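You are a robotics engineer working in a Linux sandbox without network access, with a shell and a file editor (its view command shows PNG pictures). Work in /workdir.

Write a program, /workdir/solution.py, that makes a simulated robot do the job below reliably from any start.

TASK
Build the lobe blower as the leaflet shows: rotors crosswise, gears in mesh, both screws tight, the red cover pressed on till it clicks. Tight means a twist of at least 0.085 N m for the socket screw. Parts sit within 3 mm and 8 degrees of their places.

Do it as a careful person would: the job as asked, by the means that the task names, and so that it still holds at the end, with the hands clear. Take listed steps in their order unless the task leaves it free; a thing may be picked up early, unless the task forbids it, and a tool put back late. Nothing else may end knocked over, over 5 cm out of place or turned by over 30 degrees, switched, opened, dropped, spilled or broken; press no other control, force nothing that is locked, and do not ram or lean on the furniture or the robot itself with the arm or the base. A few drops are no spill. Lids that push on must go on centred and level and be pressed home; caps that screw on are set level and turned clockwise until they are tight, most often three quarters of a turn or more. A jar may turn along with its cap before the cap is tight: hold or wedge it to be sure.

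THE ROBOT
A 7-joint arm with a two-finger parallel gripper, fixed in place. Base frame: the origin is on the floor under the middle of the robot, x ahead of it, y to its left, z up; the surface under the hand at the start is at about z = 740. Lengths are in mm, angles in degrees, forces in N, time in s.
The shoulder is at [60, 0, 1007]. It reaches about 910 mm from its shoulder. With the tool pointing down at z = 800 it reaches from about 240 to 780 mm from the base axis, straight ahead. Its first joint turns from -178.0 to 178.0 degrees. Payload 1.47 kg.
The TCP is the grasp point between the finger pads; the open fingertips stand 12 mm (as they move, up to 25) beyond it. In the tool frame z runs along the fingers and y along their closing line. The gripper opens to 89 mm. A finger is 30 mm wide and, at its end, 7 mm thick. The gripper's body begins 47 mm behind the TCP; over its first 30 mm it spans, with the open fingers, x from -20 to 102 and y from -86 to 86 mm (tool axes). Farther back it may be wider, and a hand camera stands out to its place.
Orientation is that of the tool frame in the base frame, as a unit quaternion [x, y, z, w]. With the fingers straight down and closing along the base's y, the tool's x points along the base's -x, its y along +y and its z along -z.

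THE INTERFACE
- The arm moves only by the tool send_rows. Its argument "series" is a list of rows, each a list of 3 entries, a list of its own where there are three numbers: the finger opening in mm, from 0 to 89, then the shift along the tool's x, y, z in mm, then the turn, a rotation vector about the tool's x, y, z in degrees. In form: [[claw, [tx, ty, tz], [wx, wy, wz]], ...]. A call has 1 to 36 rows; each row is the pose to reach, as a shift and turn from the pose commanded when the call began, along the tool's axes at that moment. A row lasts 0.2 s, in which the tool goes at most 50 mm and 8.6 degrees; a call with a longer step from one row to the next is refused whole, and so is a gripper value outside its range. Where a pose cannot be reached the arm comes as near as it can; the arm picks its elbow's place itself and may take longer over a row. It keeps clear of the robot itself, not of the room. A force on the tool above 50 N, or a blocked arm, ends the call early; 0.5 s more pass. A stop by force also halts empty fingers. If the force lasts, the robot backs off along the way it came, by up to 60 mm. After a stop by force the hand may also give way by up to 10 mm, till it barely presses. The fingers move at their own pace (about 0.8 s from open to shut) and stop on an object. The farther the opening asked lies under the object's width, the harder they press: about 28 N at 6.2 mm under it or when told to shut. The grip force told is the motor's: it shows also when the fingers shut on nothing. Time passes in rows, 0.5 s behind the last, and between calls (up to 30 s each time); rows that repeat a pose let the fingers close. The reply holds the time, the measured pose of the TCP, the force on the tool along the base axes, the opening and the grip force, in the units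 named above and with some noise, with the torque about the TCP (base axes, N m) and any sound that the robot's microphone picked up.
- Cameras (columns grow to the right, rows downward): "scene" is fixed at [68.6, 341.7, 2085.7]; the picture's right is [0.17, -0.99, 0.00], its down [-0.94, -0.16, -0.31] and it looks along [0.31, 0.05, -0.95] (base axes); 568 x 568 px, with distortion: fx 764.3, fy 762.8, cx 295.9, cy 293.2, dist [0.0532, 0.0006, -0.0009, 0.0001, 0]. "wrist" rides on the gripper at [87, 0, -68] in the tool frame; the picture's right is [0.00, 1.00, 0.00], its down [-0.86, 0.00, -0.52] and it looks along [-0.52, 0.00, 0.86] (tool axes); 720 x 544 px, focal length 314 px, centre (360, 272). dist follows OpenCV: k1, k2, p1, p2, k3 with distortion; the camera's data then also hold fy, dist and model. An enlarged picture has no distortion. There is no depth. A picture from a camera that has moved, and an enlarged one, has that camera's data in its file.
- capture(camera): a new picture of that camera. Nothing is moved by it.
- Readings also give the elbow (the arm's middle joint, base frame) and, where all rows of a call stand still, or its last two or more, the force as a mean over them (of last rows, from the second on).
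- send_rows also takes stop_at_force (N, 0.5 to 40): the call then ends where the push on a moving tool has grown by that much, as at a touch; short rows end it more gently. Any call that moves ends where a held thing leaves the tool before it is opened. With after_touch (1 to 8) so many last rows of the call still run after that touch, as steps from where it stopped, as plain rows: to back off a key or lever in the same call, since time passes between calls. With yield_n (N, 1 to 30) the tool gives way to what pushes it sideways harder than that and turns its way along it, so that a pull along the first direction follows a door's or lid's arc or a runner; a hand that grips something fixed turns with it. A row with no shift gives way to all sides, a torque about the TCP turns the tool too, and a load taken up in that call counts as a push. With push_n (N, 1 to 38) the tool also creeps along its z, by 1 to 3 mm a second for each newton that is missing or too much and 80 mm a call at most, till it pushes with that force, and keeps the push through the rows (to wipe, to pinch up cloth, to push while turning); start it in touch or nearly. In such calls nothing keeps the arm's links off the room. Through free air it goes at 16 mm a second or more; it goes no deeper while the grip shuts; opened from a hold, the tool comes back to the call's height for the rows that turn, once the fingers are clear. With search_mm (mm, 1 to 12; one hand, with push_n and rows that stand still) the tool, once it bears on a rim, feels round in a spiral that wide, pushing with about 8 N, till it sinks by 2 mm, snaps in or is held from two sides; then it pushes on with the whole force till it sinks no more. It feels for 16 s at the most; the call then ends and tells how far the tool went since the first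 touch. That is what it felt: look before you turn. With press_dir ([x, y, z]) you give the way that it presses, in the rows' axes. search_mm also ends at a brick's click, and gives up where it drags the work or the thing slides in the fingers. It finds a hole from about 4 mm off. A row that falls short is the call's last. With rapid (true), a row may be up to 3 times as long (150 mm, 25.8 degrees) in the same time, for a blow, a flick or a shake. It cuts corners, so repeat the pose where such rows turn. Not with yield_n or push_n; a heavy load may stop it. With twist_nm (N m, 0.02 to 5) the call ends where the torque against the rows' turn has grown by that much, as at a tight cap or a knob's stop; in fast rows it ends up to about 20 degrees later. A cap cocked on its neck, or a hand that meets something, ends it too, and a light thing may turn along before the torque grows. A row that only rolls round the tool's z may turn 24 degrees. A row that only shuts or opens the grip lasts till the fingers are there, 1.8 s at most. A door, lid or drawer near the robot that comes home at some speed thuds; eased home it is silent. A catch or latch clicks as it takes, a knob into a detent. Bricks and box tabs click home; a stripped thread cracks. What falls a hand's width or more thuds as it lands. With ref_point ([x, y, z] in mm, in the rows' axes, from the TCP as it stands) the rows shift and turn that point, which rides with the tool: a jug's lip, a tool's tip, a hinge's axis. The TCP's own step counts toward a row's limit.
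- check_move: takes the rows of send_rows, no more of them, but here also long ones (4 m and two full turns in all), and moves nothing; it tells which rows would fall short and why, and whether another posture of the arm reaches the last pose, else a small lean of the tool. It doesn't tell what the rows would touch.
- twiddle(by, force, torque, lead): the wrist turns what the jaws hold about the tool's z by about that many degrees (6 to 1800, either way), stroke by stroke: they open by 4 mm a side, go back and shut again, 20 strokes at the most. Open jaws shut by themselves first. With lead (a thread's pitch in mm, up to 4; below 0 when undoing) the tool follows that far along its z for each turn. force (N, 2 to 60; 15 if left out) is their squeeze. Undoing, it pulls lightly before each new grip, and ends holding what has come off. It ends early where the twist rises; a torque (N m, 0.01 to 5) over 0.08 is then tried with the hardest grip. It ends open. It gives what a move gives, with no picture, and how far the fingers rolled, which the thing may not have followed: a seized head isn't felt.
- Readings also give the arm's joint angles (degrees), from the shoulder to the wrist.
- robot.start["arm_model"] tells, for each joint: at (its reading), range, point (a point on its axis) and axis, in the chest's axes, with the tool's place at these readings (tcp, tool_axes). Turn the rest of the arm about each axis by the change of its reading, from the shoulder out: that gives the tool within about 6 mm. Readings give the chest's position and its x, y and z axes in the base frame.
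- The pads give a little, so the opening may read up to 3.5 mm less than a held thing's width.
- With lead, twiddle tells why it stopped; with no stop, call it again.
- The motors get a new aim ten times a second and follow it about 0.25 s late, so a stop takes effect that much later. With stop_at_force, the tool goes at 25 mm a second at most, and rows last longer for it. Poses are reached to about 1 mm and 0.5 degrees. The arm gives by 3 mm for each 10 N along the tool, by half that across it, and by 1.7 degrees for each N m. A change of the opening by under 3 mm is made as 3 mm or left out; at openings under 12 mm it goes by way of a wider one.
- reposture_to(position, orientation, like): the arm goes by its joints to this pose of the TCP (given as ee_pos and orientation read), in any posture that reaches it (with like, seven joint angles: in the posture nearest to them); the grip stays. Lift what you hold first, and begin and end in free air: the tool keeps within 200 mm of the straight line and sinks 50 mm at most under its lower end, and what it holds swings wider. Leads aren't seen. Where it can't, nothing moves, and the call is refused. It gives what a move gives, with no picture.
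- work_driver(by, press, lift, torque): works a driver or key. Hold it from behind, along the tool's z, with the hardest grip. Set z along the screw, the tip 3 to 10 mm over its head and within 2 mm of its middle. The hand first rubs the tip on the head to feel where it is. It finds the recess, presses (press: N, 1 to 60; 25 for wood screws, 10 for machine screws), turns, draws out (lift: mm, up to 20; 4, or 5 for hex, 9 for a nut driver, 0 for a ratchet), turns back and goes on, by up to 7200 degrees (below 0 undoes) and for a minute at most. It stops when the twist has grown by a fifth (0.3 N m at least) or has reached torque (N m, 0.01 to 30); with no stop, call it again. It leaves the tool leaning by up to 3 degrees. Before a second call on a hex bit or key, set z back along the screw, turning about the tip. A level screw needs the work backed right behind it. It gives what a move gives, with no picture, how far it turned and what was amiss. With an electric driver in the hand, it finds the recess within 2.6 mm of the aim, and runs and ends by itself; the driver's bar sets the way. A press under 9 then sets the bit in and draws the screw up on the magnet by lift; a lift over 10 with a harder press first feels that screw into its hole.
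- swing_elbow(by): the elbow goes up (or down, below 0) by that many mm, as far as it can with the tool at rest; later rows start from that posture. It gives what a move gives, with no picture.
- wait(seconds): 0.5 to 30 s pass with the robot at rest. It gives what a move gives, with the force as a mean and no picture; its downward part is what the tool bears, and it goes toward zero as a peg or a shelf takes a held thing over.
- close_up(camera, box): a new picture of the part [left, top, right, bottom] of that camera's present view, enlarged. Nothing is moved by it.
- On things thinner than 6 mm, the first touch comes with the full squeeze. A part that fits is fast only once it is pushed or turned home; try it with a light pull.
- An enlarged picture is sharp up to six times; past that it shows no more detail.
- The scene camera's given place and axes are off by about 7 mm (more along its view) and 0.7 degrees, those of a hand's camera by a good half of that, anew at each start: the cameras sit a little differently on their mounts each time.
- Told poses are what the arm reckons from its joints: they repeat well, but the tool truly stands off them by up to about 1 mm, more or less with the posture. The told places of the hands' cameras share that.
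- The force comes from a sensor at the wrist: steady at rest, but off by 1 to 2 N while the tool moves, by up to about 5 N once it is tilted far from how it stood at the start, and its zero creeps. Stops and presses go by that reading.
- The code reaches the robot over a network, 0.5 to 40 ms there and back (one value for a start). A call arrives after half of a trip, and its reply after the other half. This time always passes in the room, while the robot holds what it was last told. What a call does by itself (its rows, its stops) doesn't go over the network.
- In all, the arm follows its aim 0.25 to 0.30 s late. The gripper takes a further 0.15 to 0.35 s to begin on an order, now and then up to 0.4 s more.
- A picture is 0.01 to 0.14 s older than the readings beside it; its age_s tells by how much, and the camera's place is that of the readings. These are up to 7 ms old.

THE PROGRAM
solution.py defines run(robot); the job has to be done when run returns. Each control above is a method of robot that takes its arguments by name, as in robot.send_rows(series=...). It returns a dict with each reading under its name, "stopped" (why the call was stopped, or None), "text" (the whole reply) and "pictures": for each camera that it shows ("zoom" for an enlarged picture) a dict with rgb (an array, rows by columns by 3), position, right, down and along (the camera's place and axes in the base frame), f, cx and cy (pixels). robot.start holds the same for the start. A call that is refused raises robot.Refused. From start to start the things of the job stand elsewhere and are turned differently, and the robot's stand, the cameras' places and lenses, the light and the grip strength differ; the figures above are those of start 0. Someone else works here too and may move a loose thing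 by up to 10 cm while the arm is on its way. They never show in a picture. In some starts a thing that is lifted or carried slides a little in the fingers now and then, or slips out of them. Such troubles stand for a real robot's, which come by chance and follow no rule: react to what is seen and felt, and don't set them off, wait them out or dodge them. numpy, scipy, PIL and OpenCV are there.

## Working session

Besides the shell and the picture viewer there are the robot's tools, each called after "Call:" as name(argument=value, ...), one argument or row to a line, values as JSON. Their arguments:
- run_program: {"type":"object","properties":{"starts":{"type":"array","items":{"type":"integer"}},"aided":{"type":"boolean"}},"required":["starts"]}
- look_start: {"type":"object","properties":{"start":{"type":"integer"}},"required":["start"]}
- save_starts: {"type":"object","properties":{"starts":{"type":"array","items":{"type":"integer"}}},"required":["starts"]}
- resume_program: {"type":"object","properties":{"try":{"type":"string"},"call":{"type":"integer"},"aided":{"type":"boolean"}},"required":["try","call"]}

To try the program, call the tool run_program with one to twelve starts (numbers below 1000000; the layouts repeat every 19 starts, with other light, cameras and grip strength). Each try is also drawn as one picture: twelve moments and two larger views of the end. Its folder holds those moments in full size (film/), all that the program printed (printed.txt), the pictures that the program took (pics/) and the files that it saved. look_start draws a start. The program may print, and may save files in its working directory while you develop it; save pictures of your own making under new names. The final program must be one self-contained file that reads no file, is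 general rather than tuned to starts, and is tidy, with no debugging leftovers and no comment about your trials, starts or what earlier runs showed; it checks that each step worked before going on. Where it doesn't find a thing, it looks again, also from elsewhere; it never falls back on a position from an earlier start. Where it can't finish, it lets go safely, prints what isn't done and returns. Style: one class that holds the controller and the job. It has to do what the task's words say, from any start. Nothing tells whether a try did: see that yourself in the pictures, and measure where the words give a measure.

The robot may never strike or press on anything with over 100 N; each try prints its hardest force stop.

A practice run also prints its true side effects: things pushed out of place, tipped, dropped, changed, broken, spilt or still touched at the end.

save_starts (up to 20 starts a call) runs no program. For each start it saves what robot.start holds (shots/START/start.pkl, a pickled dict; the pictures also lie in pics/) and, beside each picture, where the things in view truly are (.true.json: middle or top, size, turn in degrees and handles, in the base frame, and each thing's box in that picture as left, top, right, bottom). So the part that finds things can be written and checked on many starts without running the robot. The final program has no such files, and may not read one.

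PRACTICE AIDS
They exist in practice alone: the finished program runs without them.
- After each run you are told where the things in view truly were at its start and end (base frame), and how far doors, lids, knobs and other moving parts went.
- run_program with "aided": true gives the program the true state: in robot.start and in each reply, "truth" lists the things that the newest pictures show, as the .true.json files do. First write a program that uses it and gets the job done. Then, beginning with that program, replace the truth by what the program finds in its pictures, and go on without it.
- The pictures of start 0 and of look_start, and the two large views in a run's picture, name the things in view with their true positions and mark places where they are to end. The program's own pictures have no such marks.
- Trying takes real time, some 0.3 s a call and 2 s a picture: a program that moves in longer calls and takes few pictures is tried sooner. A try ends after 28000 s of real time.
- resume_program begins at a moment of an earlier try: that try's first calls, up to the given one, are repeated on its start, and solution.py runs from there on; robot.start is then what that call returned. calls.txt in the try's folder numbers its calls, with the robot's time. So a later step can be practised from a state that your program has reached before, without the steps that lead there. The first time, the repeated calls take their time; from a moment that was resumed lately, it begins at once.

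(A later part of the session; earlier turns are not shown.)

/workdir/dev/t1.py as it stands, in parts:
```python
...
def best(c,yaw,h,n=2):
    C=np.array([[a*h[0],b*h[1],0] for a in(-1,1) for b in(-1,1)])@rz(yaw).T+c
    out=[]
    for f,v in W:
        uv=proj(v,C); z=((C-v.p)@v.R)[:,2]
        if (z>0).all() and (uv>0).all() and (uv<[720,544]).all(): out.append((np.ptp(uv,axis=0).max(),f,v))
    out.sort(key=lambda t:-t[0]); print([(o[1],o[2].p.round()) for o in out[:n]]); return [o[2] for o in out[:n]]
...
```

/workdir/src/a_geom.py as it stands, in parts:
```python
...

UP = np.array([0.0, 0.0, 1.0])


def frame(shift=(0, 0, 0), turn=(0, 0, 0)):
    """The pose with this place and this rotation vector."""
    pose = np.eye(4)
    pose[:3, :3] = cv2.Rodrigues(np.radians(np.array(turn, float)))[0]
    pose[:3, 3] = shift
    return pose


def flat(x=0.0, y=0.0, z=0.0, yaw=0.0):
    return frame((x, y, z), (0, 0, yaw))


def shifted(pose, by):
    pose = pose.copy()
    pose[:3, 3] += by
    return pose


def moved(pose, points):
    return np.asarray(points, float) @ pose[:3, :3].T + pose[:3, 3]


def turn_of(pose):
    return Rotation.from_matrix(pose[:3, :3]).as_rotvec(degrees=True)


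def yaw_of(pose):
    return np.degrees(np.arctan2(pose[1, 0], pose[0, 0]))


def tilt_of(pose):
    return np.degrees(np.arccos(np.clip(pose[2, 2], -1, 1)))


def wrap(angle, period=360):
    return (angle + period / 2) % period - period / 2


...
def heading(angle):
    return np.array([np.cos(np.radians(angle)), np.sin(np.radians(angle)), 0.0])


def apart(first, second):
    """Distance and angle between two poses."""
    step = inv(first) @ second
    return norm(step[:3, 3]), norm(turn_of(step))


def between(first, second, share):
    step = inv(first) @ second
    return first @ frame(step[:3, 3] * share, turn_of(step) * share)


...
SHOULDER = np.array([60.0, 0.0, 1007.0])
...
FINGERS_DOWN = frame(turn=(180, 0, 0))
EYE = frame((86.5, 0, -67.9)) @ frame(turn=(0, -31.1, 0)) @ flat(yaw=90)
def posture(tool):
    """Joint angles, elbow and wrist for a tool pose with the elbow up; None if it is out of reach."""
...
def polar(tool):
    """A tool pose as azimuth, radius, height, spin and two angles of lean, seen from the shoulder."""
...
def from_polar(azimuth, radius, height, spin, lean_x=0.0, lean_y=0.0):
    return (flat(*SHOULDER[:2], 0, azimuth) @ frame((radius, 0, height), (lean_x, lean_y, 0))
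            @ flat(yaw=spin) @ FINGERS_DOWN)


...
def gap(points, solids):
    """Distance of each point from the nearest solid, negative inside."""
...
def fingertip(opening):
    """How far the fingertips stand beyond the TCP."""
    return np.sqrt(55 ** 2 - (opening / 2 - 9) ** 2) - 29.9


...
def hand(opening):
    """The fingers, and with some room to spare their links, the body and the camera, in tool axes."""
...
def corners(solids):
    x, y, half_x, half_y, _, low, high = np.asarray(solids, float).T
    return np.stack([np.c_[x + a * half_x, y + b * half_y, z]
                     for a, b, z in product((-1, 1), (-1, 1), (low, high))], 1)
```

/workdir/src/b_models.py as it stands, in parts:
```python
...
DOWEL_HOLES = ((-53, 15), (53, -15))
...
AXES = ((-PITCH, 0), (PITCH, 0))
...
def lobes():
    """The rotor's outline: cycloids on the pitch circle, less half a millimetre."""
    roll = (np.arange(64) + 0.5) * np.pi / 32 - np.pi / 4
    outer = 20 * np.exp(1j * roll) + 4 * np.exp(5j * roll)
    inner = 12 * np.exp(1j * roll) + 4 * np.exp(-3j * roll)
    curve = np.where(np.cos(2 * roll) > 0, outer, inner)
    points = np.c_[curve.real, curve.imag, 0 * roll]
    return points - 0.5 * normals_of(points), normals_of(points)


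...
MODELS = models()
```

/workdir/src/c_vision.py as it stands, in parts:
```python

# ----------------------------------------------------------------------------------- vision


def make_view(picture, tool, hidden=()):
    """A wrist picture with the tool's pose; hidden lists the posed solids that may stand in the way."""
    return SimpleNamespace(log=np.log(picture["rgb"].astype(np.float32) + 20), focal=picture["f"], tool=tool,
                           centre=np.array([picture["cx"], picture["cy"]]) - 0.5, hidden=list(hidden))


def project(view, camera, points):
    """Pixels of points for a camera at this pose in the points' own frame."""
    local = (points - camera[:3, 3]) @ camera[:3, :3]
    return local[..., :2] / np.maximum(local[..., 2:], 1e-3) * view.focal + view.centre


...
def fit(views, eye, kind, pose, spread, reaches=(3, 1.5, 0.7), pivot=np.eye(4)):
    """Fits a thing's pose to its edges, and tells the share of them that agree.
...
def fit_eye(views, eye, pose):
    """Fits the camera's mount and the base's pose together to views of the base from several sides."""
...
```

View /workdir/pics/m.png

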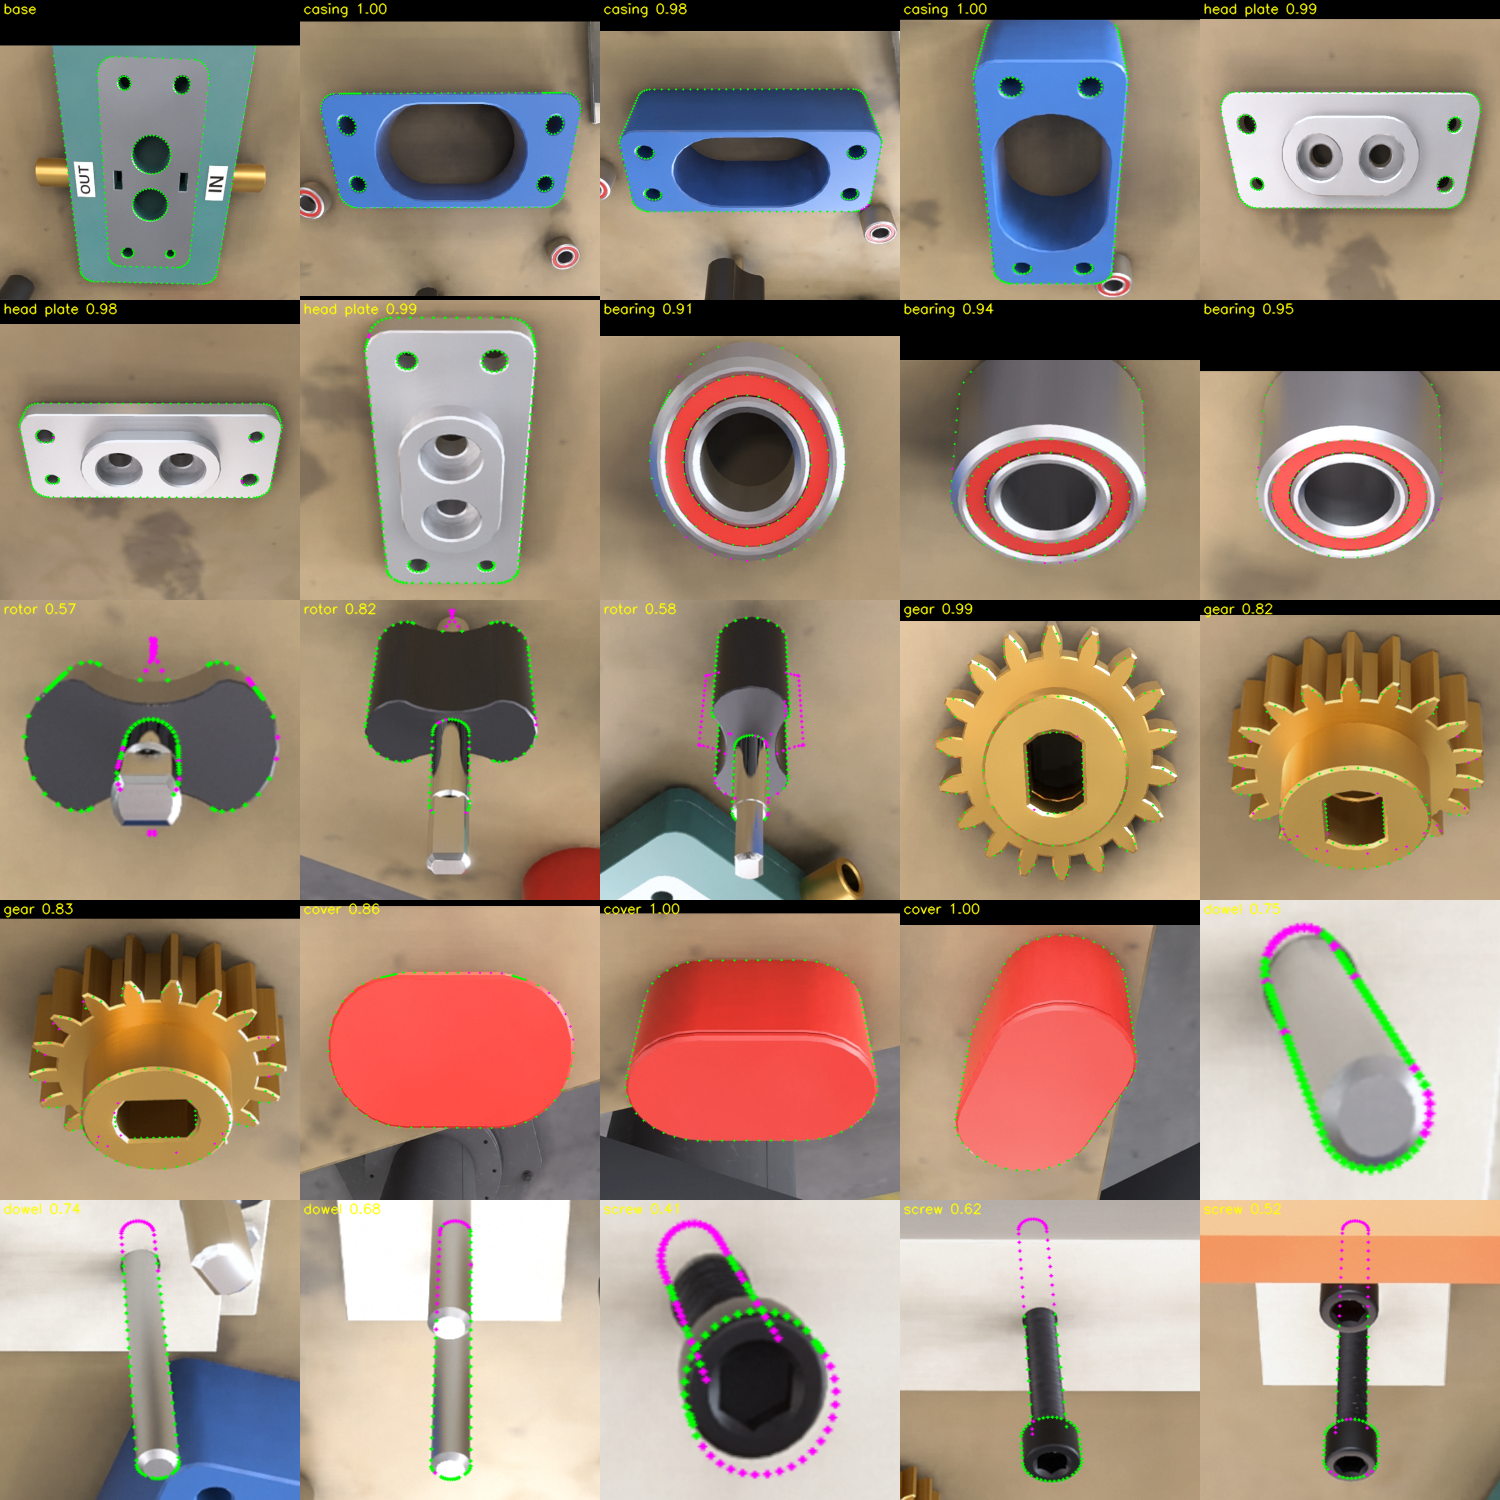

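```bash
cd /workdir; sed -i 's/inner = 12 \* np.exp(1j \* roll) + 4/inner = 12 * np.exp(1j * roll) - 4/' src/b_models.py
cat > src/e_class.py <<'E'


# ------------------------------------------------------------------------------------ the job


class Trouble(RuntimeError):
    """A step didn't work."""


class BlowerBuilder:
    """Drives the robot and builds the blower."""

    def __init__(self, robot):
        self.robot = robot
        self.eye = EYE
        self.eye_offsets = []
        self.table = 740.0
        self.things = []
        self.base = None
        self.held = self.grip = None
        self.opening = 89.0
        self.sounds = ""
        self.read(robot.start)
        self.aim = self.tool

    # ---------------------------------------------------------------------------- moving

    def read(self, reply):
        self.reply = reply
        self.tool = frame(reply["ee_pos"], Rotation.from_quat(reply["orientation"]).as_rotvec(degrees=True))
        self.force = np.array(reply["wrist_force"], float)

    def send(self, poses, **options):
        """Runs through tool poses, one a row; tells whether the robot stopped before their end."""
        for first in range(0, len(poses), 36):
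            part = poses[first:first + 36]
            steps = [inv(self.aim) @ pose for pose in part]
            rows = [[float(self.opening), step[:3, 3].tolist(), turn_of(step).tolist()] for step in steps]
            self.read(self.robot.send_rows(series=rows, **options))
            stopped = bool(self.reply["stopped"])
            self.aim = self.tool if stopped or {"push_n", "yield_n"} & set(options) else part[-1]
            if stopped:
                return True
        return False

    def straight(self, goal, step=30.0, **options):
        distance, angle = apart(self.aim, goal)
        count = int(max(distance / step, angle / 8)) + 1
        return self.send([between(self.aim, goal, k / count) for k in range(1, count + 1)] + [goal], **options)

    def settle(self, goal, tolerance=0.45):
        """Corrects what is left between the told pose and the goal."""
        for _ in range(4):
            distance, angle = apart(self.tool, goal)
            if distance < tolerance and angle < 0.6 * tolerance:
                break
            self.aim = self.tool
            self.straight(goal)

    def set_opening(self, opening):
        self.opening = float(np.clip(opening, 0, 89))
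        self.send([self.aim] * 2)

    def repose(self, goal):
        """Goes to a pose by the joints, and so into the posture that the plans count on."""
        self.read(self.robot.reposture_to(position=goal[:3, 3].tolist(), like=posture(goal).joints.tolist(),
                                          orientation=Rotation.from_matrix(goal[:3, :3]).as_quat().tolist()))
        self.aim = goal

    def travel(self, goal):
        """Goes to a pose in free air, round all that is known."""
        route = self.route(self.tool, goal, self.load())
        if route is None:
            raise Trouble("there is no free way")
        if self.send(route) or apart(self.tool, goal)[0] > 15:
            raise Trouble("the arm was stopped on its way")
        self.settle(goal, 1.5)

    # -------------------------------------------------------------------------- planning

    def load(self):
        return self.held and (self.held.kind, self.grip)

    def cloud(self, without=()):
        """Points on all that stands on the bench."""
        return np.vstack([np.zeros((1, 3))] + [moved(thing.pose, MODELS[thing.kind].points) for thing in self.things
                                               if thing is not self.held and not any(thing is t for t in without)])

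    def lowest(self, tool, opening, load=None):
        """Height over the bench of the lowest point of the hand and its load."""
        points = moved(tool, corners(hand(round(opening))).reshape(-1, 3))
        if load:
            points = np.vstack([points, moved(tool @ load[1], MODELS[load[0]].points)])
        return points[:, 2].min() - self.table

    def room(self, tool, opening, cloud, load=None):
        """Least distance of the arm, the hand and its load from the cloud; negative out of reach."""
        arm = posture(tool)
        if arm is None:
            return -99.0
        least, local = 30.0, moved(inv(tool), cloud)
        near = local[(abs(local - (20, 0, -135)) < (120, 120, 195)).all(1)]
        if len(near):
            least = min(least, gap(near, hand(round(opening))).min())
        if load:
            local, shape = moved(inv(load[1]), local), MODELS[load[0]]
            near = local[norm(local, axis=1) < shape.size + 30]
            if len(near):
                least = min(least, gap(near, shape.solids).min())
        tall = cloud[cloud[:, 2] > min(arm.wrist[2], arm.elbow[2]) - 110]
        if len(tall):
            link = np.linspace(arm.elbow, arm.wrist, 10)
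            least = min(least, norm(tall[:, None] - link, axis=2).min() - 80)
        return least

    def route(self, start, goal, load=None):
        """Rows that lead from start to goal: straight on if that is free, else higher up and nearer in."""
        cloud, opening = self.cloud(), max(self.opening, self.reply["opening"])
        first, last = polar(start), polar(goal)
        ends = [self.room(pose, opening, cloud, load) for pose in (start, goal)]
        needed = min(14, min(ends) - 1) if min(ends) > -90 else 5
        floor = min(self.lowest(start, opening, load), self.lowest(goal, opening, load), CRUISE) - 8
        for radius, rise in sorted(product((900, 620, 540, 460, 380), (0, 30, 70, 120, 200)),
                                   key=lambda way: way[1] + 0.3 * (900 - way[0])):
            for keep in (1, 0):
                stations = [first, last]
                for index, end in ((1, first), (-1, last)):
                    if rise or radius < 900:
                        over = end * (1, 1, 1, 1, keep, keep)
                        over[1:3] = min(end[1], radius), max(first[2], last[2]) + rise
                        stations.insert(index, over)
                rows = self.rows_through(stations)
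                checks = [between(a, b, share) for a, b in zip(rows, rows[1:]) for share in (0.5, 1)]
                if all(map(posture, checks[3:])) and all(
                        self.lowest(pose, opening, load) > floor and self.room(pose, opening, cloud, load) > needed
                        for pose in checks[3::5] + checks[3:]):
                    return rows[1:]
        return None

    @staticmethod
    def rows_through(stations):
        rows = [from_polar(*stations[0])]
        for start, end in zip(stations, stations[1:]):
            fine = [from_polar(*values) for values in np.linspace(start, end, 9)]
            count = int(8 * max(max(d / 40, a / 8) for d, a in map(apart, fine, fine[1:]))) + 1
            rows += [from_polar(*values) for values in np.linspace(start, end, count + 1)[1:]] + fine[-1:]
        return rows

    # --------------------------------------------------------------------------- looking

    def blockers(self, tool, without=()):
        """The posed solids that can stand between the camera and a thing."""
        if self.held:
            self.held.pose = tool @ self.grip
        fingers = hand(round(min(self.reply["opening"] + 1, 89)))[:10]
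        return [(tool, fingers)] + [(thing.pose, MODELS[thing.kind].solids) for thing in self.things
                                    if not any(thing is t for t in without)]

    def picture(self, points=None, without=()):
        """A wrist picture, enlarged to take in these points if any are given."""
        if points is None:
            picture = self.robot.capture(camera="wrist")["pictures"]["wrist"]
        else:
            pixels = project(LENS, self.tool @ self.eye, points)
            low, high = np.clip(pixels.min(0), 0, LENS.size), np.clip(pixels.max(0), 0, LENS.size)
            half = LENS.size * np.clip(((high - low) / LENS.size).max(), 1 / 6, 1) / 2
            middle = np.clip((low + high) / 2, half, LENS.size - half)
            box = np.r_[middle - half, middle + half].round().astype(int).tolist()
            picture = self.robot.close_up(camera="wrist", box=box)["pictures"]["zoom"]
        axes = Rotation.from_matrix(np.c_[picture["right"], picture["down"], picture["along"]])
        told = frame(picture["position"], axes.as_rotvec(degrees=True)) @ inv(EYE)
        self.eye_offsets.append(self.tool[:3, 3] - told[:3, 3])
        tool = shifted(told, np.median(self.eye_offsets, axis=0))
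        return make_view(picture, tool, self.blockers(tool, without))

    def close_up(self, thing, margin=8.0):
        pose = self.tool @ self.grip if thing is self.held else thing.pose
        box = moved(pose, corners(MODELS[thing.kind].solids).reshape(-1, 3))
        return self.picture(np.vstack([box + margin * heading(a) for a in range(0, 360, 45)]), [thing])

    def calibrate(self):
        """Finds how the camera truly sits on the hand from views of the base with the hand turned and leaned."""
        middle, cloud, views = moved(self.base.pose, (0, 0, 25)), self.cloud(), []
        azimuth = polar(self.base.pose)[0]
        for spin, lean, height, back in ((-150, 0, 130, 0), (-75, 0, 130, 0), (0, 0, 130, 0), (75, 0, 130, 0),
                                         (150, 0, 130, 0), (90, 0, 200, 90), (90, -25, 130, 40), (90, 20, 130, -40),
                                         (-90, 0, 120, 70), (-90, 20, 130, -40)):
            for inward, rise in product((0, 40, 80, 120), (0, 30)):
                place = middle + (height + rise) * UP - inward * heading(azimuth) - back * heading(azimuth + spin)
                tool = flat(*place, azimuth + spin) @ FINGERS_DOWN @ frame(turn=(0, lean, 0))
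                if self.room(tool, 89, cloud) > 15 and self.route(self.tool, tool) is not None:
                    self.travel(tool)
                    views.append(self.close_up(self.base))
                    break
        eye, pose, error = fit_eye(views, self.eye, self.base.pose)
        if len(views) < 5 or error > 0.3:
            raise Trouble("the camera couldn't be calibrated")
        self.eye, self.table = eye, pose[2, 3]
        self.base.pose = flat(*pose[:3, 3], yaw_of(pose))
        return error
E
cat >> src/c_vision.py <<'E'
E
python3 - <<'E'
s=open('/workdir/src/c_vision.py').read()
s=s.replace("- vision\n\n\ndef make_view","- vision\n\nLENS = SimpleNamespace(focal=313.5, centre=np.array([360.0, 272.0]), size=np.array([720.0, 544.0]))\n\n\ndef make_view")
open('/workdir/src/c_vision.py','w').write(s)
s=open('/workdir/src/a_geom.py').read()
s=s.replace('UP = np.array([0.0, 0.0, 1.0])\n','UP = np.array([0.0, 0.0, 1.0])\nCRUISE = 105.0  # the hand and its load travel this high over the bench, above every loose part\n')
open('/workdir/src/a_geom.py','w').write(s)
E
cat > dev/dbg.py <<'E'


# ---- development only
import pickle, time, re
np.set_printoptions(precision=2,suppress=True,linewidth=200)
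NAMES={'blower base plate':'base','rotor casing':'casing','head plate':'head plate','sealed bearing':'bearing','dowel pin':'dowel','lobe rotor':'rotor','timing gear':'gear','socket screw':'screw','gear cover':'cover'}
def xyz(T): return np.r_[T[:3,3],yaw_of(T),tilt_of(T)]
def mk(kind,pose): return SimpleNamespace(kind=kind,pose=pose,seat=None)
class Dev(BlowerBuilder):
    def say(s,tag,ref=None):
        r=s.reply; txt=re.split(r'(?m)^t: ',r['text'])[0].strip().replace('\n',' ')[:260]; snd=[l for l in r['text'].split('\n') if re.search('sound|click|heard|micro',l)]
        T=s.tool if ref is None else inv(s.base.pose)@s.tool@ref
        print(tag,'t',r['t'],xyz(T),'F',r['wrist_force'],'M',r['wrist_torque'],'op',r['opening'],r['gripper_force'],'|',r['stopped'] or '',txt if txt!=r['stopped'] else '',*snd)
    def from_truth(s,L):
        s.things=[mk(NAMES[t['name']],flat(t['centre'][0],t['centre'][1],t['foot_top_z'][0],t['yaw'])) for t in L if t['name'] in NAMES]
        s.base=s.of('base')[0]
        d=s.of('dowel'); c=s.of('screw'); mid=lambda x:(x[0].pose[:3,3]+x[1].pose[:3,3])/2*[1,1,0]+[0,0,740]; y=yaw_of(d[0].pose)
        R=flat(*mid(c),y)@flat(35)
        s.things+=[mk('dowel rack',flat(*mid(d),y)@flat(-70)),mk('screw rack',R),mk('key',R@flat(50))]
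    def of(s,k): return [t for t in s.things if t.kind==k]
    def dump(s,fn='state.pkl'):
        pickle.dump({k:v for k,v in s.__dict__.items() if k not in('robot','reply')},open(fn,'wb'))
    def restore(s,fn):
        s.__dict__.update(pickle.load(open(fn,'rb'))); s.read(s.robot.start)
    def truth(s,kinds):
        L=s.robot.capture(camera='wrist').get('truth',[])
        for t in L:
            if NAMES.get(t['name']) in kinds:
                p=moved(inv(s.base.pose),t['centre'])
                if norm(p[:2])<110: print('   truth',t['name'],p,wrap(t['yaw']-yaw_of(s.base.pose)),t['tilt'],np.array(t['foot_top_z'])-740)
E
cat > dev/build.sh <<'E'
#!/bin/bash
cd /workdir; cat src/a_geom.py src/b_models.py src/c_vision.py $(ls src/d_*.py 2>/dev/null) src/e_class.py $(ls src/f_*.py src/g_*.py 2>/dev/null) "$@" > solution.py; python3 -c "import ast;ast.parse(open('solution.py').read())"
E
chmod +x dev/build.sh
cat > dev/xlib.py <<'E'
def grip_of(z_low,width,phi=0):
    return inv(flat(0,0,z_low+fingertip(width),phi)@FINGERS_DOWN)
class X(Dev):
    def plan(s,t,z_low,width,seat,phis,turns):
        cloud=s.cloud([t]); best=None
        for phi in phis:
            g=grip_of(z_low,width,phi); pick=t.pose@inv(g); r1=min(s.room(shifted(pick,h*UP),min(89,width+16),cloud) for h in(0,40,105))
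            for k in turns:
                place=s.base.pose@seat@flat(yaw=k)@inv(g); r2=s.room(shifted(place,10*UP),width+6,cloud)
                c=min(r1,6)+min(r2,6)-abs(polar(pick)[3])/200-abs(polar(place)[3])/200
                if best is None or c>best[0]: best=(c,g,seat@flat(yaw=k),r1,r2)
        print(t.kind,'plan',best[3:]); return best[1:3]
    def take(s,t,z_low,width,seat,phis,turns,squeeze=7):
        g,seat=s.plan(t,z_low,width,seat,phis,turns)
        s.opening=min(89,width+16); s.travel(shifted(t.pose@inv(g),(CRUISE-z_low)*UP)); v=s.close_up(t)
        if t.kind in('dowel','screw'): P,q=fit([v],s.eye,t.kind,t.pose,(3,3,.5,.3,.3,.01))
        else: P,q=fit([v],s.eye,t.kind,t.pose,(3,3,.3,.02,.02,3 if MODELS[t.kind].period else .01))
        print(' seen',xyz(P)-xyz(t.pose),q); t.pose=flat(*P[:3,3],yaw_of(P)); pick=t.pose@inv(g)
        s.straight(shifted(pick,(MODELS[t.kind].height-z_low+6)*UP)); s.settle(s.aim); s.straight(pick,8); f0=s.force.copy()
        s.set_opening(max(0,width-squeeze)); s.say(' grip'); s.held=t; s.grip=inv(s.tool)@t.pose; s.grip[1,3]=0
        s.straight(shifted(s.aim,30*UP),8); s.straight(shifted(s.aim,(CRUISE-30)*UP)); s.say(' lifted'); s.inhand()
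        return seat
    def inhand(s):
        v=s.close_up(s.held); P,q=fit([v],s.eye,s.held.kind,v.tool@s.grip,(1,1,1,.5,.5,1),pivot=inv(s.grip)@flat(0,0,15))
        G=inv(v.tool)@P; print(' inhand',G[:3,3]-s.grip[:3,3],turn_of(G@inv(s.grip)),round(q,2)); return G
    def over(s,seat,z):
        hover=s.base.pose@seat@inv(s.grip); hover=shifted(hover,(max(CRUISE,z+10)-seat[2,3])*UP); s.travel(hover)
        if s.held.kind in('casing','head plate','cover'): s.travel(hover@flat(-30,110*np.sign((inv(hover)@np.r_[SHOULDER,1])[1])))
        v=s.close_up(s.base); P,q=fit([v],s.eye,'base',s.base.pose,(3,3,.3,.02,.02,2)); print(' base',xyz(P)-xyz(s.base.pose),round(q,2)); s.base.pose=flat(*P[:3,3],yaw_of(P))
        s.travel(hover); s.inhand()
    def at(s,seat,z,dx=0,dy=0): return s.base.pose@shifted(seat,(dx,dy,z-seat[2,3]))@inv(s.grip)
    def down(s,seat,z,force=5,step=2,dx=0,dy=0,tag=' down'):
        r=s.straight(s.at(seat,z,dx,dy),step,stop_at_force=force); s.say(tag,s.grip); return r
    def drop(s,width,seat,up=60):
        s.set_opening(width+8); s.held.pose=s.base.pose@seat; s.held=None; s.straight(shifted(s.aim,up*UP),20)
E
cat > dev/x1.py <<'E'
def run(robot):
    s=X(robot); s.from_truth(robot.start['truth']); s.repose(from_polar(polar(s.base.pose)[0],400,1000,0))
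    t=time.time(); print('cal',s.calibrate(),s.eye[:3,3]-EYE[:3,3],turn_of(s.eye@inv(EYE)),xyz(s.base.pose),time.time()-t); s.say('cal')
    for b,(x,y) in zip(sorted(s.of('bearing'),key=lambda t:polar(t.pose)[1]),AXES):
        seat=s.take(b,7,22,flat(x,y,10),range(0,360,30),range(0,360,30)); s.over(seat,25)
        s.straight(s.at(seat,29)); s.settle(s.aim); s.say(' pre',s.grip); s.down(seat,19); s.drop(22,seat,20)
        s.set_opening(0); tip=flat(0,0,25); P=shifted(s.aim,(s.table+29+25-s.aim[2,3])*UP); s.straight(P,10)
        s.straight(shifted(P,-12*UP),1.5,stop_at_force=4); s.say(' touch',tip)
        s.send([s.aim]*8,push_n=25); s.say(' press',tip); s.straight(shifted(s.aim,80*UP)); s.truth(['bearing'])
    for b,(x,y) in zip(s.of('dowel'),DOWEL_HOLES):
        seat=s.take(b,50,8,flat(x,y,10),range(0,360,30),range(0,360,30)); s.over(seat,25)
        s.straight(s.at(seat,29)); s.settle(s.aim); s.say(' pre',s.grip); s.down(seat,0); s.down(seat,0,15); s.drop(8,seat); s.truth(['dowel'])
    s.say('end'); s.dump()
E
dev/build.sh dev/dbg.py dev/xlib.py dev/x1.py
```

```text
(no output)
```

Call:
run_program(
  starts=[5],
  aided=true,
)

```text
start 5: the program ran to its end; ended at 168 s after 132 calls; force stops 0; side effects: none; picture: runs/008_start5/film.png
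truly, at the start (base frame, mm): blower base plate middle [457.0, 210.0, 752.0], turned 26.0 degrees; rotor casing middle [264.0, 379.0, 758.0], turned 28.0 degrees; head plate middle [671.0, -82.0, 749.0], turned 43.0 degrees; sealed bearing middle [324.0, 614.0, 747.0], turned -56.0 degrees; sealed bearing middle [374.0, 352.0, 747.0], turned 28.0 degrees; dowel pin middle [304.0, 502.0, 781.0], turned -45.0 degrees; lobe rotor middle [378.0, 511.0, 785.0], turned -101.0 degrees; timing gear middle [522.0, 30.0, 748.0], turned -178.0 degrees; sealed bearing middle [194.0, 303.0, 747.0], turned -169.0 degrees; sealed bearing middle [122.0, 464.0, 747.0], turned 66.0 degrees; dowel pin middle [332.0, 474.0, 781.0], turned -45.0 degrees; lobe rotor middle [313.0, 263.0, 785.0], turned 164.0 degrees; timing gear middle [566.0, 118.0, 748.0], turned -154.0 degrees; socket screw middle [633.0, 187.0, 775.0], turned -45.0 degrees; socket screw middle [661.0, 159.0, 775.0], turned -45.0 degrees; gear cover middle [333.0, 112.0, 759.0], turned 117.0 degrees
truly, at the end (base frame, mm): blower base plate middle [457.0, 210.0, 752.0], turned 26.0 degrees; rotor casing middle [264.0, 379.0, 758.0], turned 28.0 degrees; head plate middle [671.0, -82.0, 749.0], turned 43.0 degrees; sealed bearing middle [324.0, 614.0, 747.0], turned -56.0 degrees; sealed bearing middle [374.0, 352.0, 747.0], turned 28.0 degrees; dowel pin middle [405.0, 201.0, 793.0], turned -94.0 degrees; lobe rotor middle [378.0, 511.0, 785.0], turned -101.0 degrees; timing gear middle [522.0, 30.0, 748.0], turned -178.0 degrees; sealed bearing middle [443.0, 203.0, 761.0], turned 147.0 degrees; sealed bearing middle [472.0, 217.0, 757.0], turned -4.0 degrees; dowel pin middle [513.0, 221.0, 790.0], turned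 -94.0 degrees; lobe rotor middle [313.0, 263.0, 785.0], turned 164.0 degrees; timing gear middle [566.0, 118.0, 748.0], turned -154.0 degrees; socket screw middle [633.0, 187.0, 775.0], turned -45.0 degrees; socket screw middle [661.0, 159.0, 775.0], turned -45.0 degrees; gear cover middle [333.0, 112.0, 759.0], turned 117.0 degrees
0)
 seen [ 0.13 -0.14 -0.03 -0.    0.06] 0.9682539682539683
 grip t 116.5 [304.5  501.9  819.8   74.79 179.84] F [-0.5, 0.0, -0.4] M [-0.01, -0.08, 0.0] op 8.0 28.1 |  
 lifted t 119.5 [304.1  502.3  925.5   74.79 179.84] F [-0.4, -0.3, -0.9] M [0.05, -0.05, 0.0] op 8.0 27.6 |  
 inhand [-0.21 -0.    0.2 ] [-0.63  0.21 -0.01] 0.95
 base [ 0.99  0.11  0.54 -0.11  0.  ] 0.95
 inhand [-0.28 -0.08  0.28] [-0.57  0.3  -0.01] 1.0
 pre t 129.1 [ -53.18   13.89   29.75 -119.85    0.23] F [-0.1, -0.1, -0.9] M [0.02, -0.02, -0.01] op 8.0 28.6 |  
 down t 130.8 [ -53.27   14.6    21.35 -119.85    0.23] F [-1.0, 0.0, 0.3] M [0.02, -0.08, 0.0] op 8.0 27.8 | stopped in row 6: the force on the tool changed by as much as was asked; the commanded pose now lies on the row's line, as far along as the tool got 
 down t 133.2 [ -49.02   14.79   15.55 -120.2     0.82] F [0.2, 0.1, 0.0] M [0.08, -0.02, 0.01] op 8.0 27.9 | stopped in row 9: the force on the tool changed by as much as was asked; the commanded pose now lies on the row's line, as far along as the tool got 
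   truth dowel pin [-51.37  15.56  52.27] -120.28922537397854 5 [16. 89.]
dowel plan (np.float64(16.838068003400718), 30.0)
 seen [ 0.45 -0.35  0.04 -0.    0.05] 0.967741935483871
 grip t 146.9 [332.6  473.7  819.5   75.05 179.84] F [-0.1, 0.2, -0.2] M [-0.03, 0.0, 0.01] op 8.0 27.7 |  
 lifted t 149.9 [332.9  473.9  924.9   75.14 179.84] F [-0.3, 0.0, -0.6] M [0.0, -0.05, 0.0] op 8.0 28.0 |  
 inhand [-0.03  0.06 -0.18] [-0.08 -0.13  0.  ] 0.94
 base [-0.7  -0.3  -0.53  0.13  0.  ] 0.89
 inhand [-0.29  0.1   0.18] [-0.75  0.18  0.  ] 0.87
 pre t 160.1 [  53.61  -15.1    29.75 -119.87    0.19] F [-0.4, 0.1, -0.7] M [0.0, -0.05, 0.0] op 8.0 28.2 |  
 down t 161.8 [  53.75  -15.05   22.05 -119.87    0.19] F [0.4, -0.3, -0.2] M [0.07, 0.07, 0.01] op 8.0 28.3 | stopped in row 6: the force on the tool changed by as much as was asked; the commanded pose now lies on the row's line, as far along as the tool got 
 down t 164.6 [  57.21  -15.01   13.66 -120.33    0.78] F [-0.2, 0.3, -0.1] M [-0.02, -0.1, 0.0] op 8.0 28.1 | stopped in row 11: the force on the tool changed by as much as was asked; the commanded pose now lies on the row's line, as far along as the tool got 
   truth dowel pin [-50.58  15.64  52.81] -120.41772221889686 5 [16. 89.]
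   truth dowel pin [ 55.04 -14.5   49.81] -120.41772221889686 4 [14. 86.]
end t 167.6 [514.6  222.   888.1   26.13 179.38] F [-0.4, -0.2, -0.1] M [0.04, -0.06, -0.01] op 16.8 0.0 |
```

```bash
cd /workdir; ls src dev runs | tr '\n' ' '; echo; head -c 5200 runs/008_start5/printed.txt | cut -c1-260
```

```text
dev: ba.py build.sh dbg.py e1.py e2.py e3.py e4.py e5.py eye5.pkl kin_t.py lib0.py meas.py meas2.py mont.py off.py t1.py t2.py t3.py v0.py x1.py xlib.py  runs: 002_start5 003_start5 004_start5 005_start5 006_start5 007_start0 007_start20 007_start21 007_start22 007_start23 007_start24 007_start25 007_start26 007_start27 007_start28 007_start29 007_start30 008_start5  src: a_geom.py b_models.py c_vision.py e_class.py 
cal 0.10658971854372154 [-1.61  3.44  1.79] [ 0.01 -0.13 -0.08] [457.02 209.72 740.09  26.39   0.  ] 20.20194101333618
cal t 32.4 [475.8  174.2  895.2  -62.   160.01] F [0.1, 0.1, -1.0] M [-0.06, -0.01, -0.01] op 88.8 0.1 |  
bearing plan (np.float64(15.61204000551195), np.float64(2.209506056012578))
 seen [ 0.67 -0.4  -0.22 -0.    0.  ] 0.9262295081967213
 grip t 42.9 [194.7  302.6  772.3   71.04 179.89] F [-0.1, -0.5, 0.0] M [0.09, -0.02, 0.01] op 21.6 22.4 |  
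 lifted t 45.9 [194.6  302.5  877.3   71.04 179.89] F [-0.3, -0.1, -0.1] M [0.02, -0.04, 0.01] op 21.6 21.6 |  
 inhand [-0.78 -0.16  0.14] [ 0.21 -0.31  0.01] 0.95
 base [ 0.   -0.06  0.04  0.    0.01] 1.0
 inhand [-0.82 -0.15  0.16] [-0.04 -0.33 -0.  ] 0.91
 pre t 55.0 [-16.38   0.56  29.35 120.5    0.13] F [-0.9, 0.2, -0.7] M [-0.03, -0.14, 0.0] op 21.6 21.9 |  
 down t 56.7 [-15.95  -0.08  22.95 120.5    0.04] F [0.8, 0.3, -0.4] M [0.05, -0.02, -0.01] op 21.6 21.3 | stopped in row 6: the force on the tool changed by as much as was asked; the commanded pose now lies on the row's line, as far along as the tool got 
 touch t 63.0 [-15.89  -0.03  35.07   0.54 179.77] F [-0.3, 0.1, -0.1] M [-0.01, -0.04, 0.0] op 0.0 22.6 | stopped in row 2: the force on the tool changed by as much as was asked; the commanded pose now lies on the row's line, as far along as the tool got 
 press t 65.2 [-15.45  -0.03  27.07   0.54 179.77] F [-8.5, -5.0, 21.0] M [-0.04, 0.23, -0.02] op 0.0 22.0 |  
   truth sealed bearing [-15.53   0.26  20.87] 120.60305195267063 0 [13. 28.]
bearing plan (30.0, np.float64(2.2095060560125828))
 seen [ 0.04 -0.14 -0.08  0.    0.  ] 0.9262295081967213
 grip t 79.6 [122.3  464.   772.    95.84 179.53] F [0.1, 0.1, -0.1] M [-0.01, 0.01, -0.01] op 21.6 22.0 |  
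 lifted t 82.6 [121.7  464.8  877.4   95.84 179.53] F [-0.2, 0.1, -0.2] M [-0.01, -0.03, 0.0] op 21.6 22.1 |  
 inhand [-0.99 -0.12  0.6 ] [ 0.12 -0.22 -0.  ] 0.93
 base [-0.07  0.02  0.06  0.01  0.01] 0.99
 inhand [-0.99 -0.1   0.59] [-0.2  -0.27  0.01] 0.92
 pre t 92.3 [ 15.88  -0.88  29.33 -29.89   0.4 ] F [0.1, -0.1, -0.9] M [0.02, 0.02, 0.0] op 21.6 22.0 |  
 down t 94.1 [ 16.41  -0.61  23.23 -29.89   0.3 ] F [0.1, 0.0, 0.2] M [0.04, -0.03, 0.02] op 21.6 21.7 | stopped in row 6: the force on the tool changed by as much as was asked; the commanded pose now lies on the row's line, as far along as the tool got 
 touch t 100.8 [ 15.9   -0.6   33.11  -0.05 179.64] F [-0.3, -0.3, 0.3] M [0.03, -0.03, 0.01] op 0.0 22.3 | stopped in row 4: the force on the tool changed by as much as was asked; the commanded pose now lies on the row's line, as far along as the tool got 
 press t 103.0 [ 16.63  -0.44  23.91   0.08 179.89] F [-11.0, -6.5, 26.4] M [0.09, -0.04, 0.01] op 0.0 22.6 |  
   truth sealed bearing [-15.48   0.22  20.81] 120.59704401448556 0 [13. 28.]
   truth sealed bearing [16.72 -0.14 16.81] -30.40295598551444 0 [10. 25.]
dowel plan (np.float64(11.118370715744632), 30.0)
 seen [ 0.13 -0.14 -0.03 -0.    0.06] 0.9682539682539683
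 grip t 116.5 [304.5  501.9  819.8   74.79 179.84] F [-0.5, 0.0, -0.4] M [-0.01, -0.08, 0.0] op 8.0 28.1 |  
 lifted t 119.5 [304.1  502.3  925.5   74.79 179.84] F [-0.4, -0.3, -0.9] M [0.05, -0.05, 0.0] op 8.0 27.6 |  
 inhand [-0.21 -0.    0.2 ] [-0.63  0.21 -0.01] 0.95
 base [ 0.99  0.11  0.54 -0.11  0.  ] 0.95
 inhand [-0.28 -0.08  0.28] [-0.57  0.3  -0.01] 1.0
 pre t 129.1 [ -53.18   13.89   29.75 -119.85    0.23] F [-0.1, -0.1, -0.9] M [0.02, -0.02, -0.01] op 8.0 28.6 |  
 down t 130.8 [ -53.27   14.6    21.35 -119.85    0.23] F [-1.0, 0.0, 0.3] M [0.02, -0.08, 0.0] op 8.0 27.8 | stopped in row 6: the force on the tool changed by as much as was asked; the commanded pose now lies on the row's line, as far along as the tool got 
 down t 133.2 [ -49.02   14.79   15.55 -120.2     0.82] F [0.2, 0.1, 0.0] M [0.08, -0.02, 0.01] op 8.0 27.9 | stopped in row 9: the force on the tool changed by as much as was asked; the commanded pose now lies on the row's line, as far along as the tool got 
   truth dowel pin [-51.37  15.56  52.27] -120.28922537397854 5 [16. 89.]
dowel plan (np.float64(16.838068003400718), 30.0)
 seen [ 0.45 -0.35  0.04 -0.    0.05] 0.967741935483871
 grip t 146.9 [332.6  473.7  819.5   75.05 179.84] F [-0.1, 0.2, -0.2] M [-0.03, 0.0, 0.01] op 8.0 27.7 |  
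 lifted t 149.9 [332.9  473.9  924.9   75.14 179.84] F [-0.3, 0.0, -0.6] M [0.0, -0.05, 0.0] op 8.0 28.0 |  
 inhand [-0.03  0.06 -0.18] [-0.08 -0.13  0.  ] 0.94
 base [-0.7  -0.3  -0.53  0.13  0.  ] 0.89
 inhand [-0.29  0.1   0.18] [-0.75  0.18  0.  ] 0.87
 pre t 160.1 [  53.61  -15.1    29.75 -119.87    0.19] F [-0.4, 0.1, -0.7] M [0.0, -0.05, 0.0] op 8.0 28.2 |  
 down t 161.8 [  53.75  -15.05   22.05 -119.87    0.19] F [0.4, -0.3, -0.2] M [0.07, 0.07, 0.01] op 8.0 28.3 | stopped in row 6: the force on the tool changed by as much as was asked; the commanded pose now lies on the row's line, as far along as the tool got 
 down t 164.6 [  57.21  -15.01   13.66 -120.33    0.78] F [-0.2, 0.3, -0.1] M [-0.02, -0.1, 0.0] op 8.0 28.1 | stopped in row 11: the force on the tool changed by as much as was asked; the commanded pose now lies on the row's line, as far along as the tool got
   truth 
```

View /workdir/runs/008_start5/film.png

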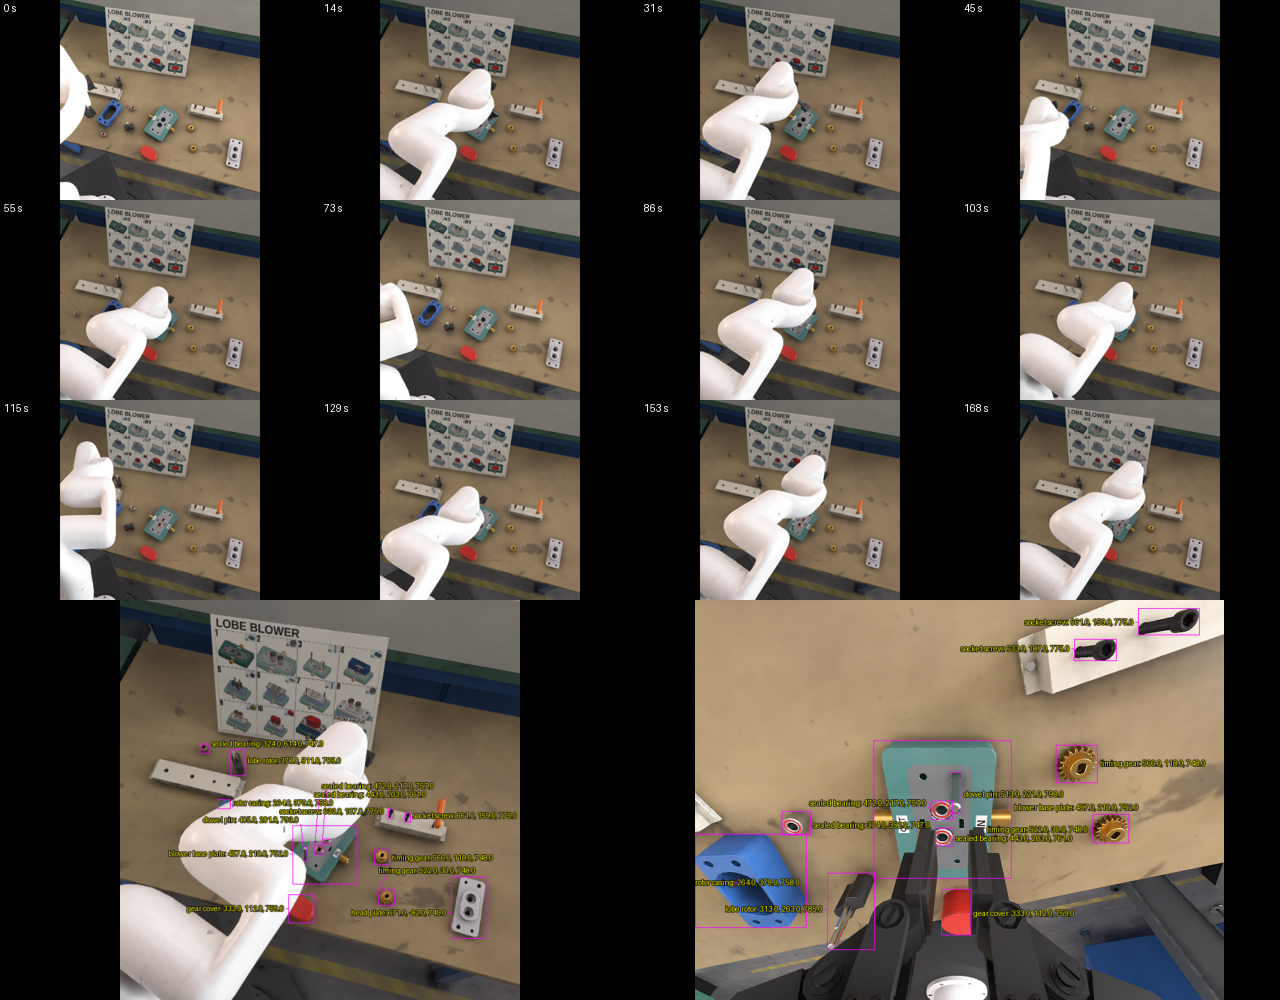

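```bash
cd /workdir; cat > dev/x2.py <<'E'
def run(robot):
    s=X(robot); s.from_truth(robot.start['truth']); s.repose(from_polar(0,400,1000,0)); log=[]
    for az,r,spin in((-5,330,0),(-12,430,60),(-18,560,0),(-18,690,90)):
        s.opening=0; P=from_polar(az,r,740+25+5,spin); s.travel(shifted(P,110*UP)); s.straight(P); s.settle(P); s.send([s.aim]*4); f0=s.force.copy(); m0=np.array(s.reply['wrist_torque']); e0=s.tool[:3,3]-s.aim[:3,3]; A=s.aim.copy()
        u,v=heading(az),heading(az+90); print('r',r,s.reply['joint angles'],e0)
        for a,b,c in[(0,0,4),(0,0,6),(0,0,8),(0,0,10),(0,0,12),(-2,0,12),(-4,0,12),(-4,2,12),(-4,-2,12),(-4,0,12),(-5,0,15),(-5,0,15),(-2,0,9),(0,0,0)]:
            T=shifted(A,a*u+b*v-c*UP); s.send([T]*3); Q=np.c_[u,v,UP]
            log.append((r,A,T,s.tool,s.force-f0,np.array(s.reply['wrist_torque'])-m0,s.reply['joint angles'],e0))
            if r in(430,690): print((a,b,c),'d',(s.tool[:3,3]-T[:3,3])@Q,turn_of(s.tool@inv(T))@Q,'F',(s.force-f0)@Q,(np.array(s.reply['wrist_torque'])-m0)@Q,s.reply['stopped'] or '')
        s.straight(shifted(P,110*UP))
    pickle.dump(log,open('c.pkl','wb'))
E
dev/build.sh dev/dbg.py dev/xlib.py dev/x2.py
```

```text
(no output)
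```

Call:
run_program(
  starts=[5],
  aided=true,
)

```text
start 5: the program ran to its end; ended at 111 s after 87 calls; force stops 0; side effects: none; picture: runs/009_start5/film.png
truly, at the start (base frame, mm): blower base plate middle [457.0, 210.0, 752.0], turned 26.0 degrees; rotor casing middle [264.0, 379.0, 758.0], turned 28.0 degrees; head plate middle [671.0, -82.0, 749.0], turned 43.0 degrees; sealed bearing middle [324.0, 614.0, 747.0], turned -56.0 degrees; sealed bearing middle [374.0, 352.0, 747.0], turned 28.0 degrees; dowel pin middle [304.0, 502.0, 781.0], turned -45.0 degrees; lobe rotor middle [378.0, 511.0, 785.0], turned -101.0 degrees; timing gear middle [522.0, 30.0, 748.0], turned -178.0 degrees; sealed bearing middle [194.0, 303.0, 747.0], turned -169.0 degrees; sealed bearing middle [122.0, 464.0, 747.0], turned 66.0 degrees; dowel pin middle [332.0, 474.0, 781.0], turned -45.0 degrees; lobe rotor middle [313.0, 263.0, 785.0], turned 164.0 degrees; timing gear middle [566.0, 118.0, 748.0], turned -154.0 degrees; socket screw middle [633.0, 187.0, 775.0], turned -45.0 degrees; socket screw middle [661.0, 159.0, 775.0], turned -45.0 degrees; gear cover middle [333.0, 112.0, 759.0], turned 117.0 degrees
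truly, at the end (base frame, mm): blower base plate middle [457.0, 210.0, 752.0], turned 26.0 degrees; rotor casing middle [264.0, 379.0, 758.0], turned 28.0 degrees; head plate middle [671.0, -82.0, 749.0], turned 43.0 degrees; sealed bearing middle [324.0, 614.0, 747.0], turned -56.0 degrees; sealed bearing middle [374.0, 352.0, 747.0], turned 28.0 degrees; dowel pin middle [304.0, 502.0, 781.0], turned -45.0 degrees; lobe rotor middle [378.0, 511.0, 785.0], turned -101.0 degrees; timing gear middle [522.0, 30.0, 748.0], turned -178.0 degrees; sealed bearing middle [194.0, 303.0, 747.0], turned -169.0 degrees; sealed bearing middle [122.0, 464.0, 747.0], turned 66.0 degrees; dowel pin middle [332.0, 474.0, 781.0], turned -45.0 degrees; lobe rotor middle [313.0, 263.0, 785.0], turned 164.0 degrees; timing gear middle [566.0, 118.0, 748.0], turned -154.0 degrees; socket screw middle [633.0, 187.0, 775.0], turned -45.0 degrees; socket screw middle [661.0, 159.0, 775.0], turned -45.0 degrees; gear cover middle [333.0, 112.0, 759.0], turned 117.0 degrees
    0.  ] 
(0, 0, 10) d [0.16 0.65 4.2 ] [ 0.09  0.07 -0.1 ] F [-4.45 -0.23  9.2 ] [0.05 0.02 0.01] 
(0, 0, 12) d [0.16 0.65 6.1 ] [ 0.16 -0.03 -0.1 ] F [-6.31 -0.12 14.1 ] [0.06 0.1  0.02] 
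(-2, 0, 12) d [2.07 0.63 6.2 ] [ 0.23 -0.12 -0.1 ] F [-4.09  0.97 12.7 ] [0.05 0.02 0.  ] 
(-4, 0, 12) d [3.97 0.61 6.2 ] [ 0.27 -0.37 -0.1 ] F [-0.92  0.01 13.1 ] [0.02 0.01 0.03] 
(-4, 2, 12) d [ 3.95 -1.29  6.2 ] [ 0.08 -0.51 -0.2 ] F [ 1.26 -2.08 10.1 ] [-0.02 -0.06  0.03] 
(-4, -2, 12) d [3.87 2.59 6.1 ] [ 0.4  -0.56  0.01] F [ 0.12  2.79 12.4 ] [ 0.14 -0.06 -0.04] 
(-4, 0, 12) d [3.97 0.61 6.2 ] [ 0.24 -0.53  0.01] F [ 0.71  1.48 10.1 ] [ 0.09 -0.06  0.  ] 
(-5, 0, 15) d [4.87 0.59 9.1 ] [ 0.31 -0.62  0.01] F [-0.79  0.85 16.3 ] [ 0.11 -0.02  0.01] 
(-5, 0, 15) d [4.87 0.59 9.1 ] [ 0.31 -0.62  0.01] F [-0.85  0.64 16.4 ] [ 0.12 -0.    0.01] 
(-2, 0, 9) d [2.07 0.63 3.2 ] [ 0.11 -0.35 -0.1 ] F [0.29 0.57 6.7 ] [ 0.03 -0.08  0.01] 
(0, 0, 0) d [ 0.19  0.04 -1.  ] [ 0.09  0.07 -0.1 ] F [-0.35 -0.28 -0.2 ] [ 0.03 -0.04  0.  ] 
r 560 [-3.6, 33.7, -15.7, 106.4, 12.7, 41.7, -8.3] [-0.19  0.05  0.5 ]
r 690 [-18.2, 58.2, 0.3, 61.1, -0.2, 60.6, -90.1] [-0.13 -0.38  0.  ]
(0, 0, 4) d [ 0.06 -0.59  0.2 ] [ 0.09 -0.07  0.18] F [ 0.    0.32 -0.4 ] [-0.04 -0.    0.01] 
(0, 0, 6) d [-0.13 -0.34  0.2 ] [ 0.09 -0.07  0.18] F [ 0.35  0.22 -0.1 ] [-0.04  0.02  0.  ] 
(0, 0, 8) d [ 0.06 -0.27  2.2 ] [ 0.03 -0.16  0.18] F [-0.69  0.2   2.3 ] [-0.05  0.09 -0.01] 
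(0, 0, 10) d [ 0.28 -0.31  4.2 ] [ 0.03 -0.16  0.18] F [-2.56  0.11  5.7 ] [-0.05  0.17 -0.02] 
(0, 0, 12) d [ 0.6  -0.31  6.1 ] [ 0.03 -0.16  0.18] F [-4.49 -0.09  8.7 ] [-0.    0.21 -0.02] 
(-2, 0, 12) d [ 2.47 -0.25  6.1 ] [ 0.01 -0.57  0.18] F [-0.92 -0.4   6.7 ] [-0.03  0.12  0.  ] 
(-4, 0, 12) d [ 3.46 -0.36  6.2 ] [-0.03 -0.83  0.18] F [3.83 0.51 5.  ] [-0.07 -0.    0.01] 
(-4, 2, 12) d [ 3.11 -2.27  6.2 ] [-0.03 -0.83  0.18] F [ 3.53 -1.48  5.5 ] [-0.06  0.04 -0.01] 
(-4, -2, 12) d [3.01 1.7  6.2 ] [ 0.13 -0.8   0.34] F [3.23 1.05 5.5 ] [0.01 0.04 0.  ] 
(-4, 0, 12) d [ 3.01 -0.3   6.2 ] [ 0.03 -0.73  0.18] F [2.98 0.55 5.8 ] [-0.05  0.07  0.03] 
(-5, 0, 15) d [ 4.01 -0.3   9.2 ] [ 0.06 -0.89  0.18] F [2.15 0.49 9.  ] [-0.07  0.06  0.03] 
(-5, 0, 15) d [ 4.01 -0.3   9.2 ] [ 0.06 -0.89  0.18] F [2.03 0.24 8.8 ] [-0.03  0.04  0.03] 
(-2, 0, 9) d [ 0.98 -0.2   3.2 ] [ 0.05 -0.32  0.18] F [-0.06  0.19  3.6 ] [-0.07  0.14  0.02] 
(0, 0, 0) d [-0.04 -0.62 -0.1 ] [ 0.09 -0.07  0.18] F [ 0.32  0.31 -0.5 ] [-0.04  0.02  0.  ]
```

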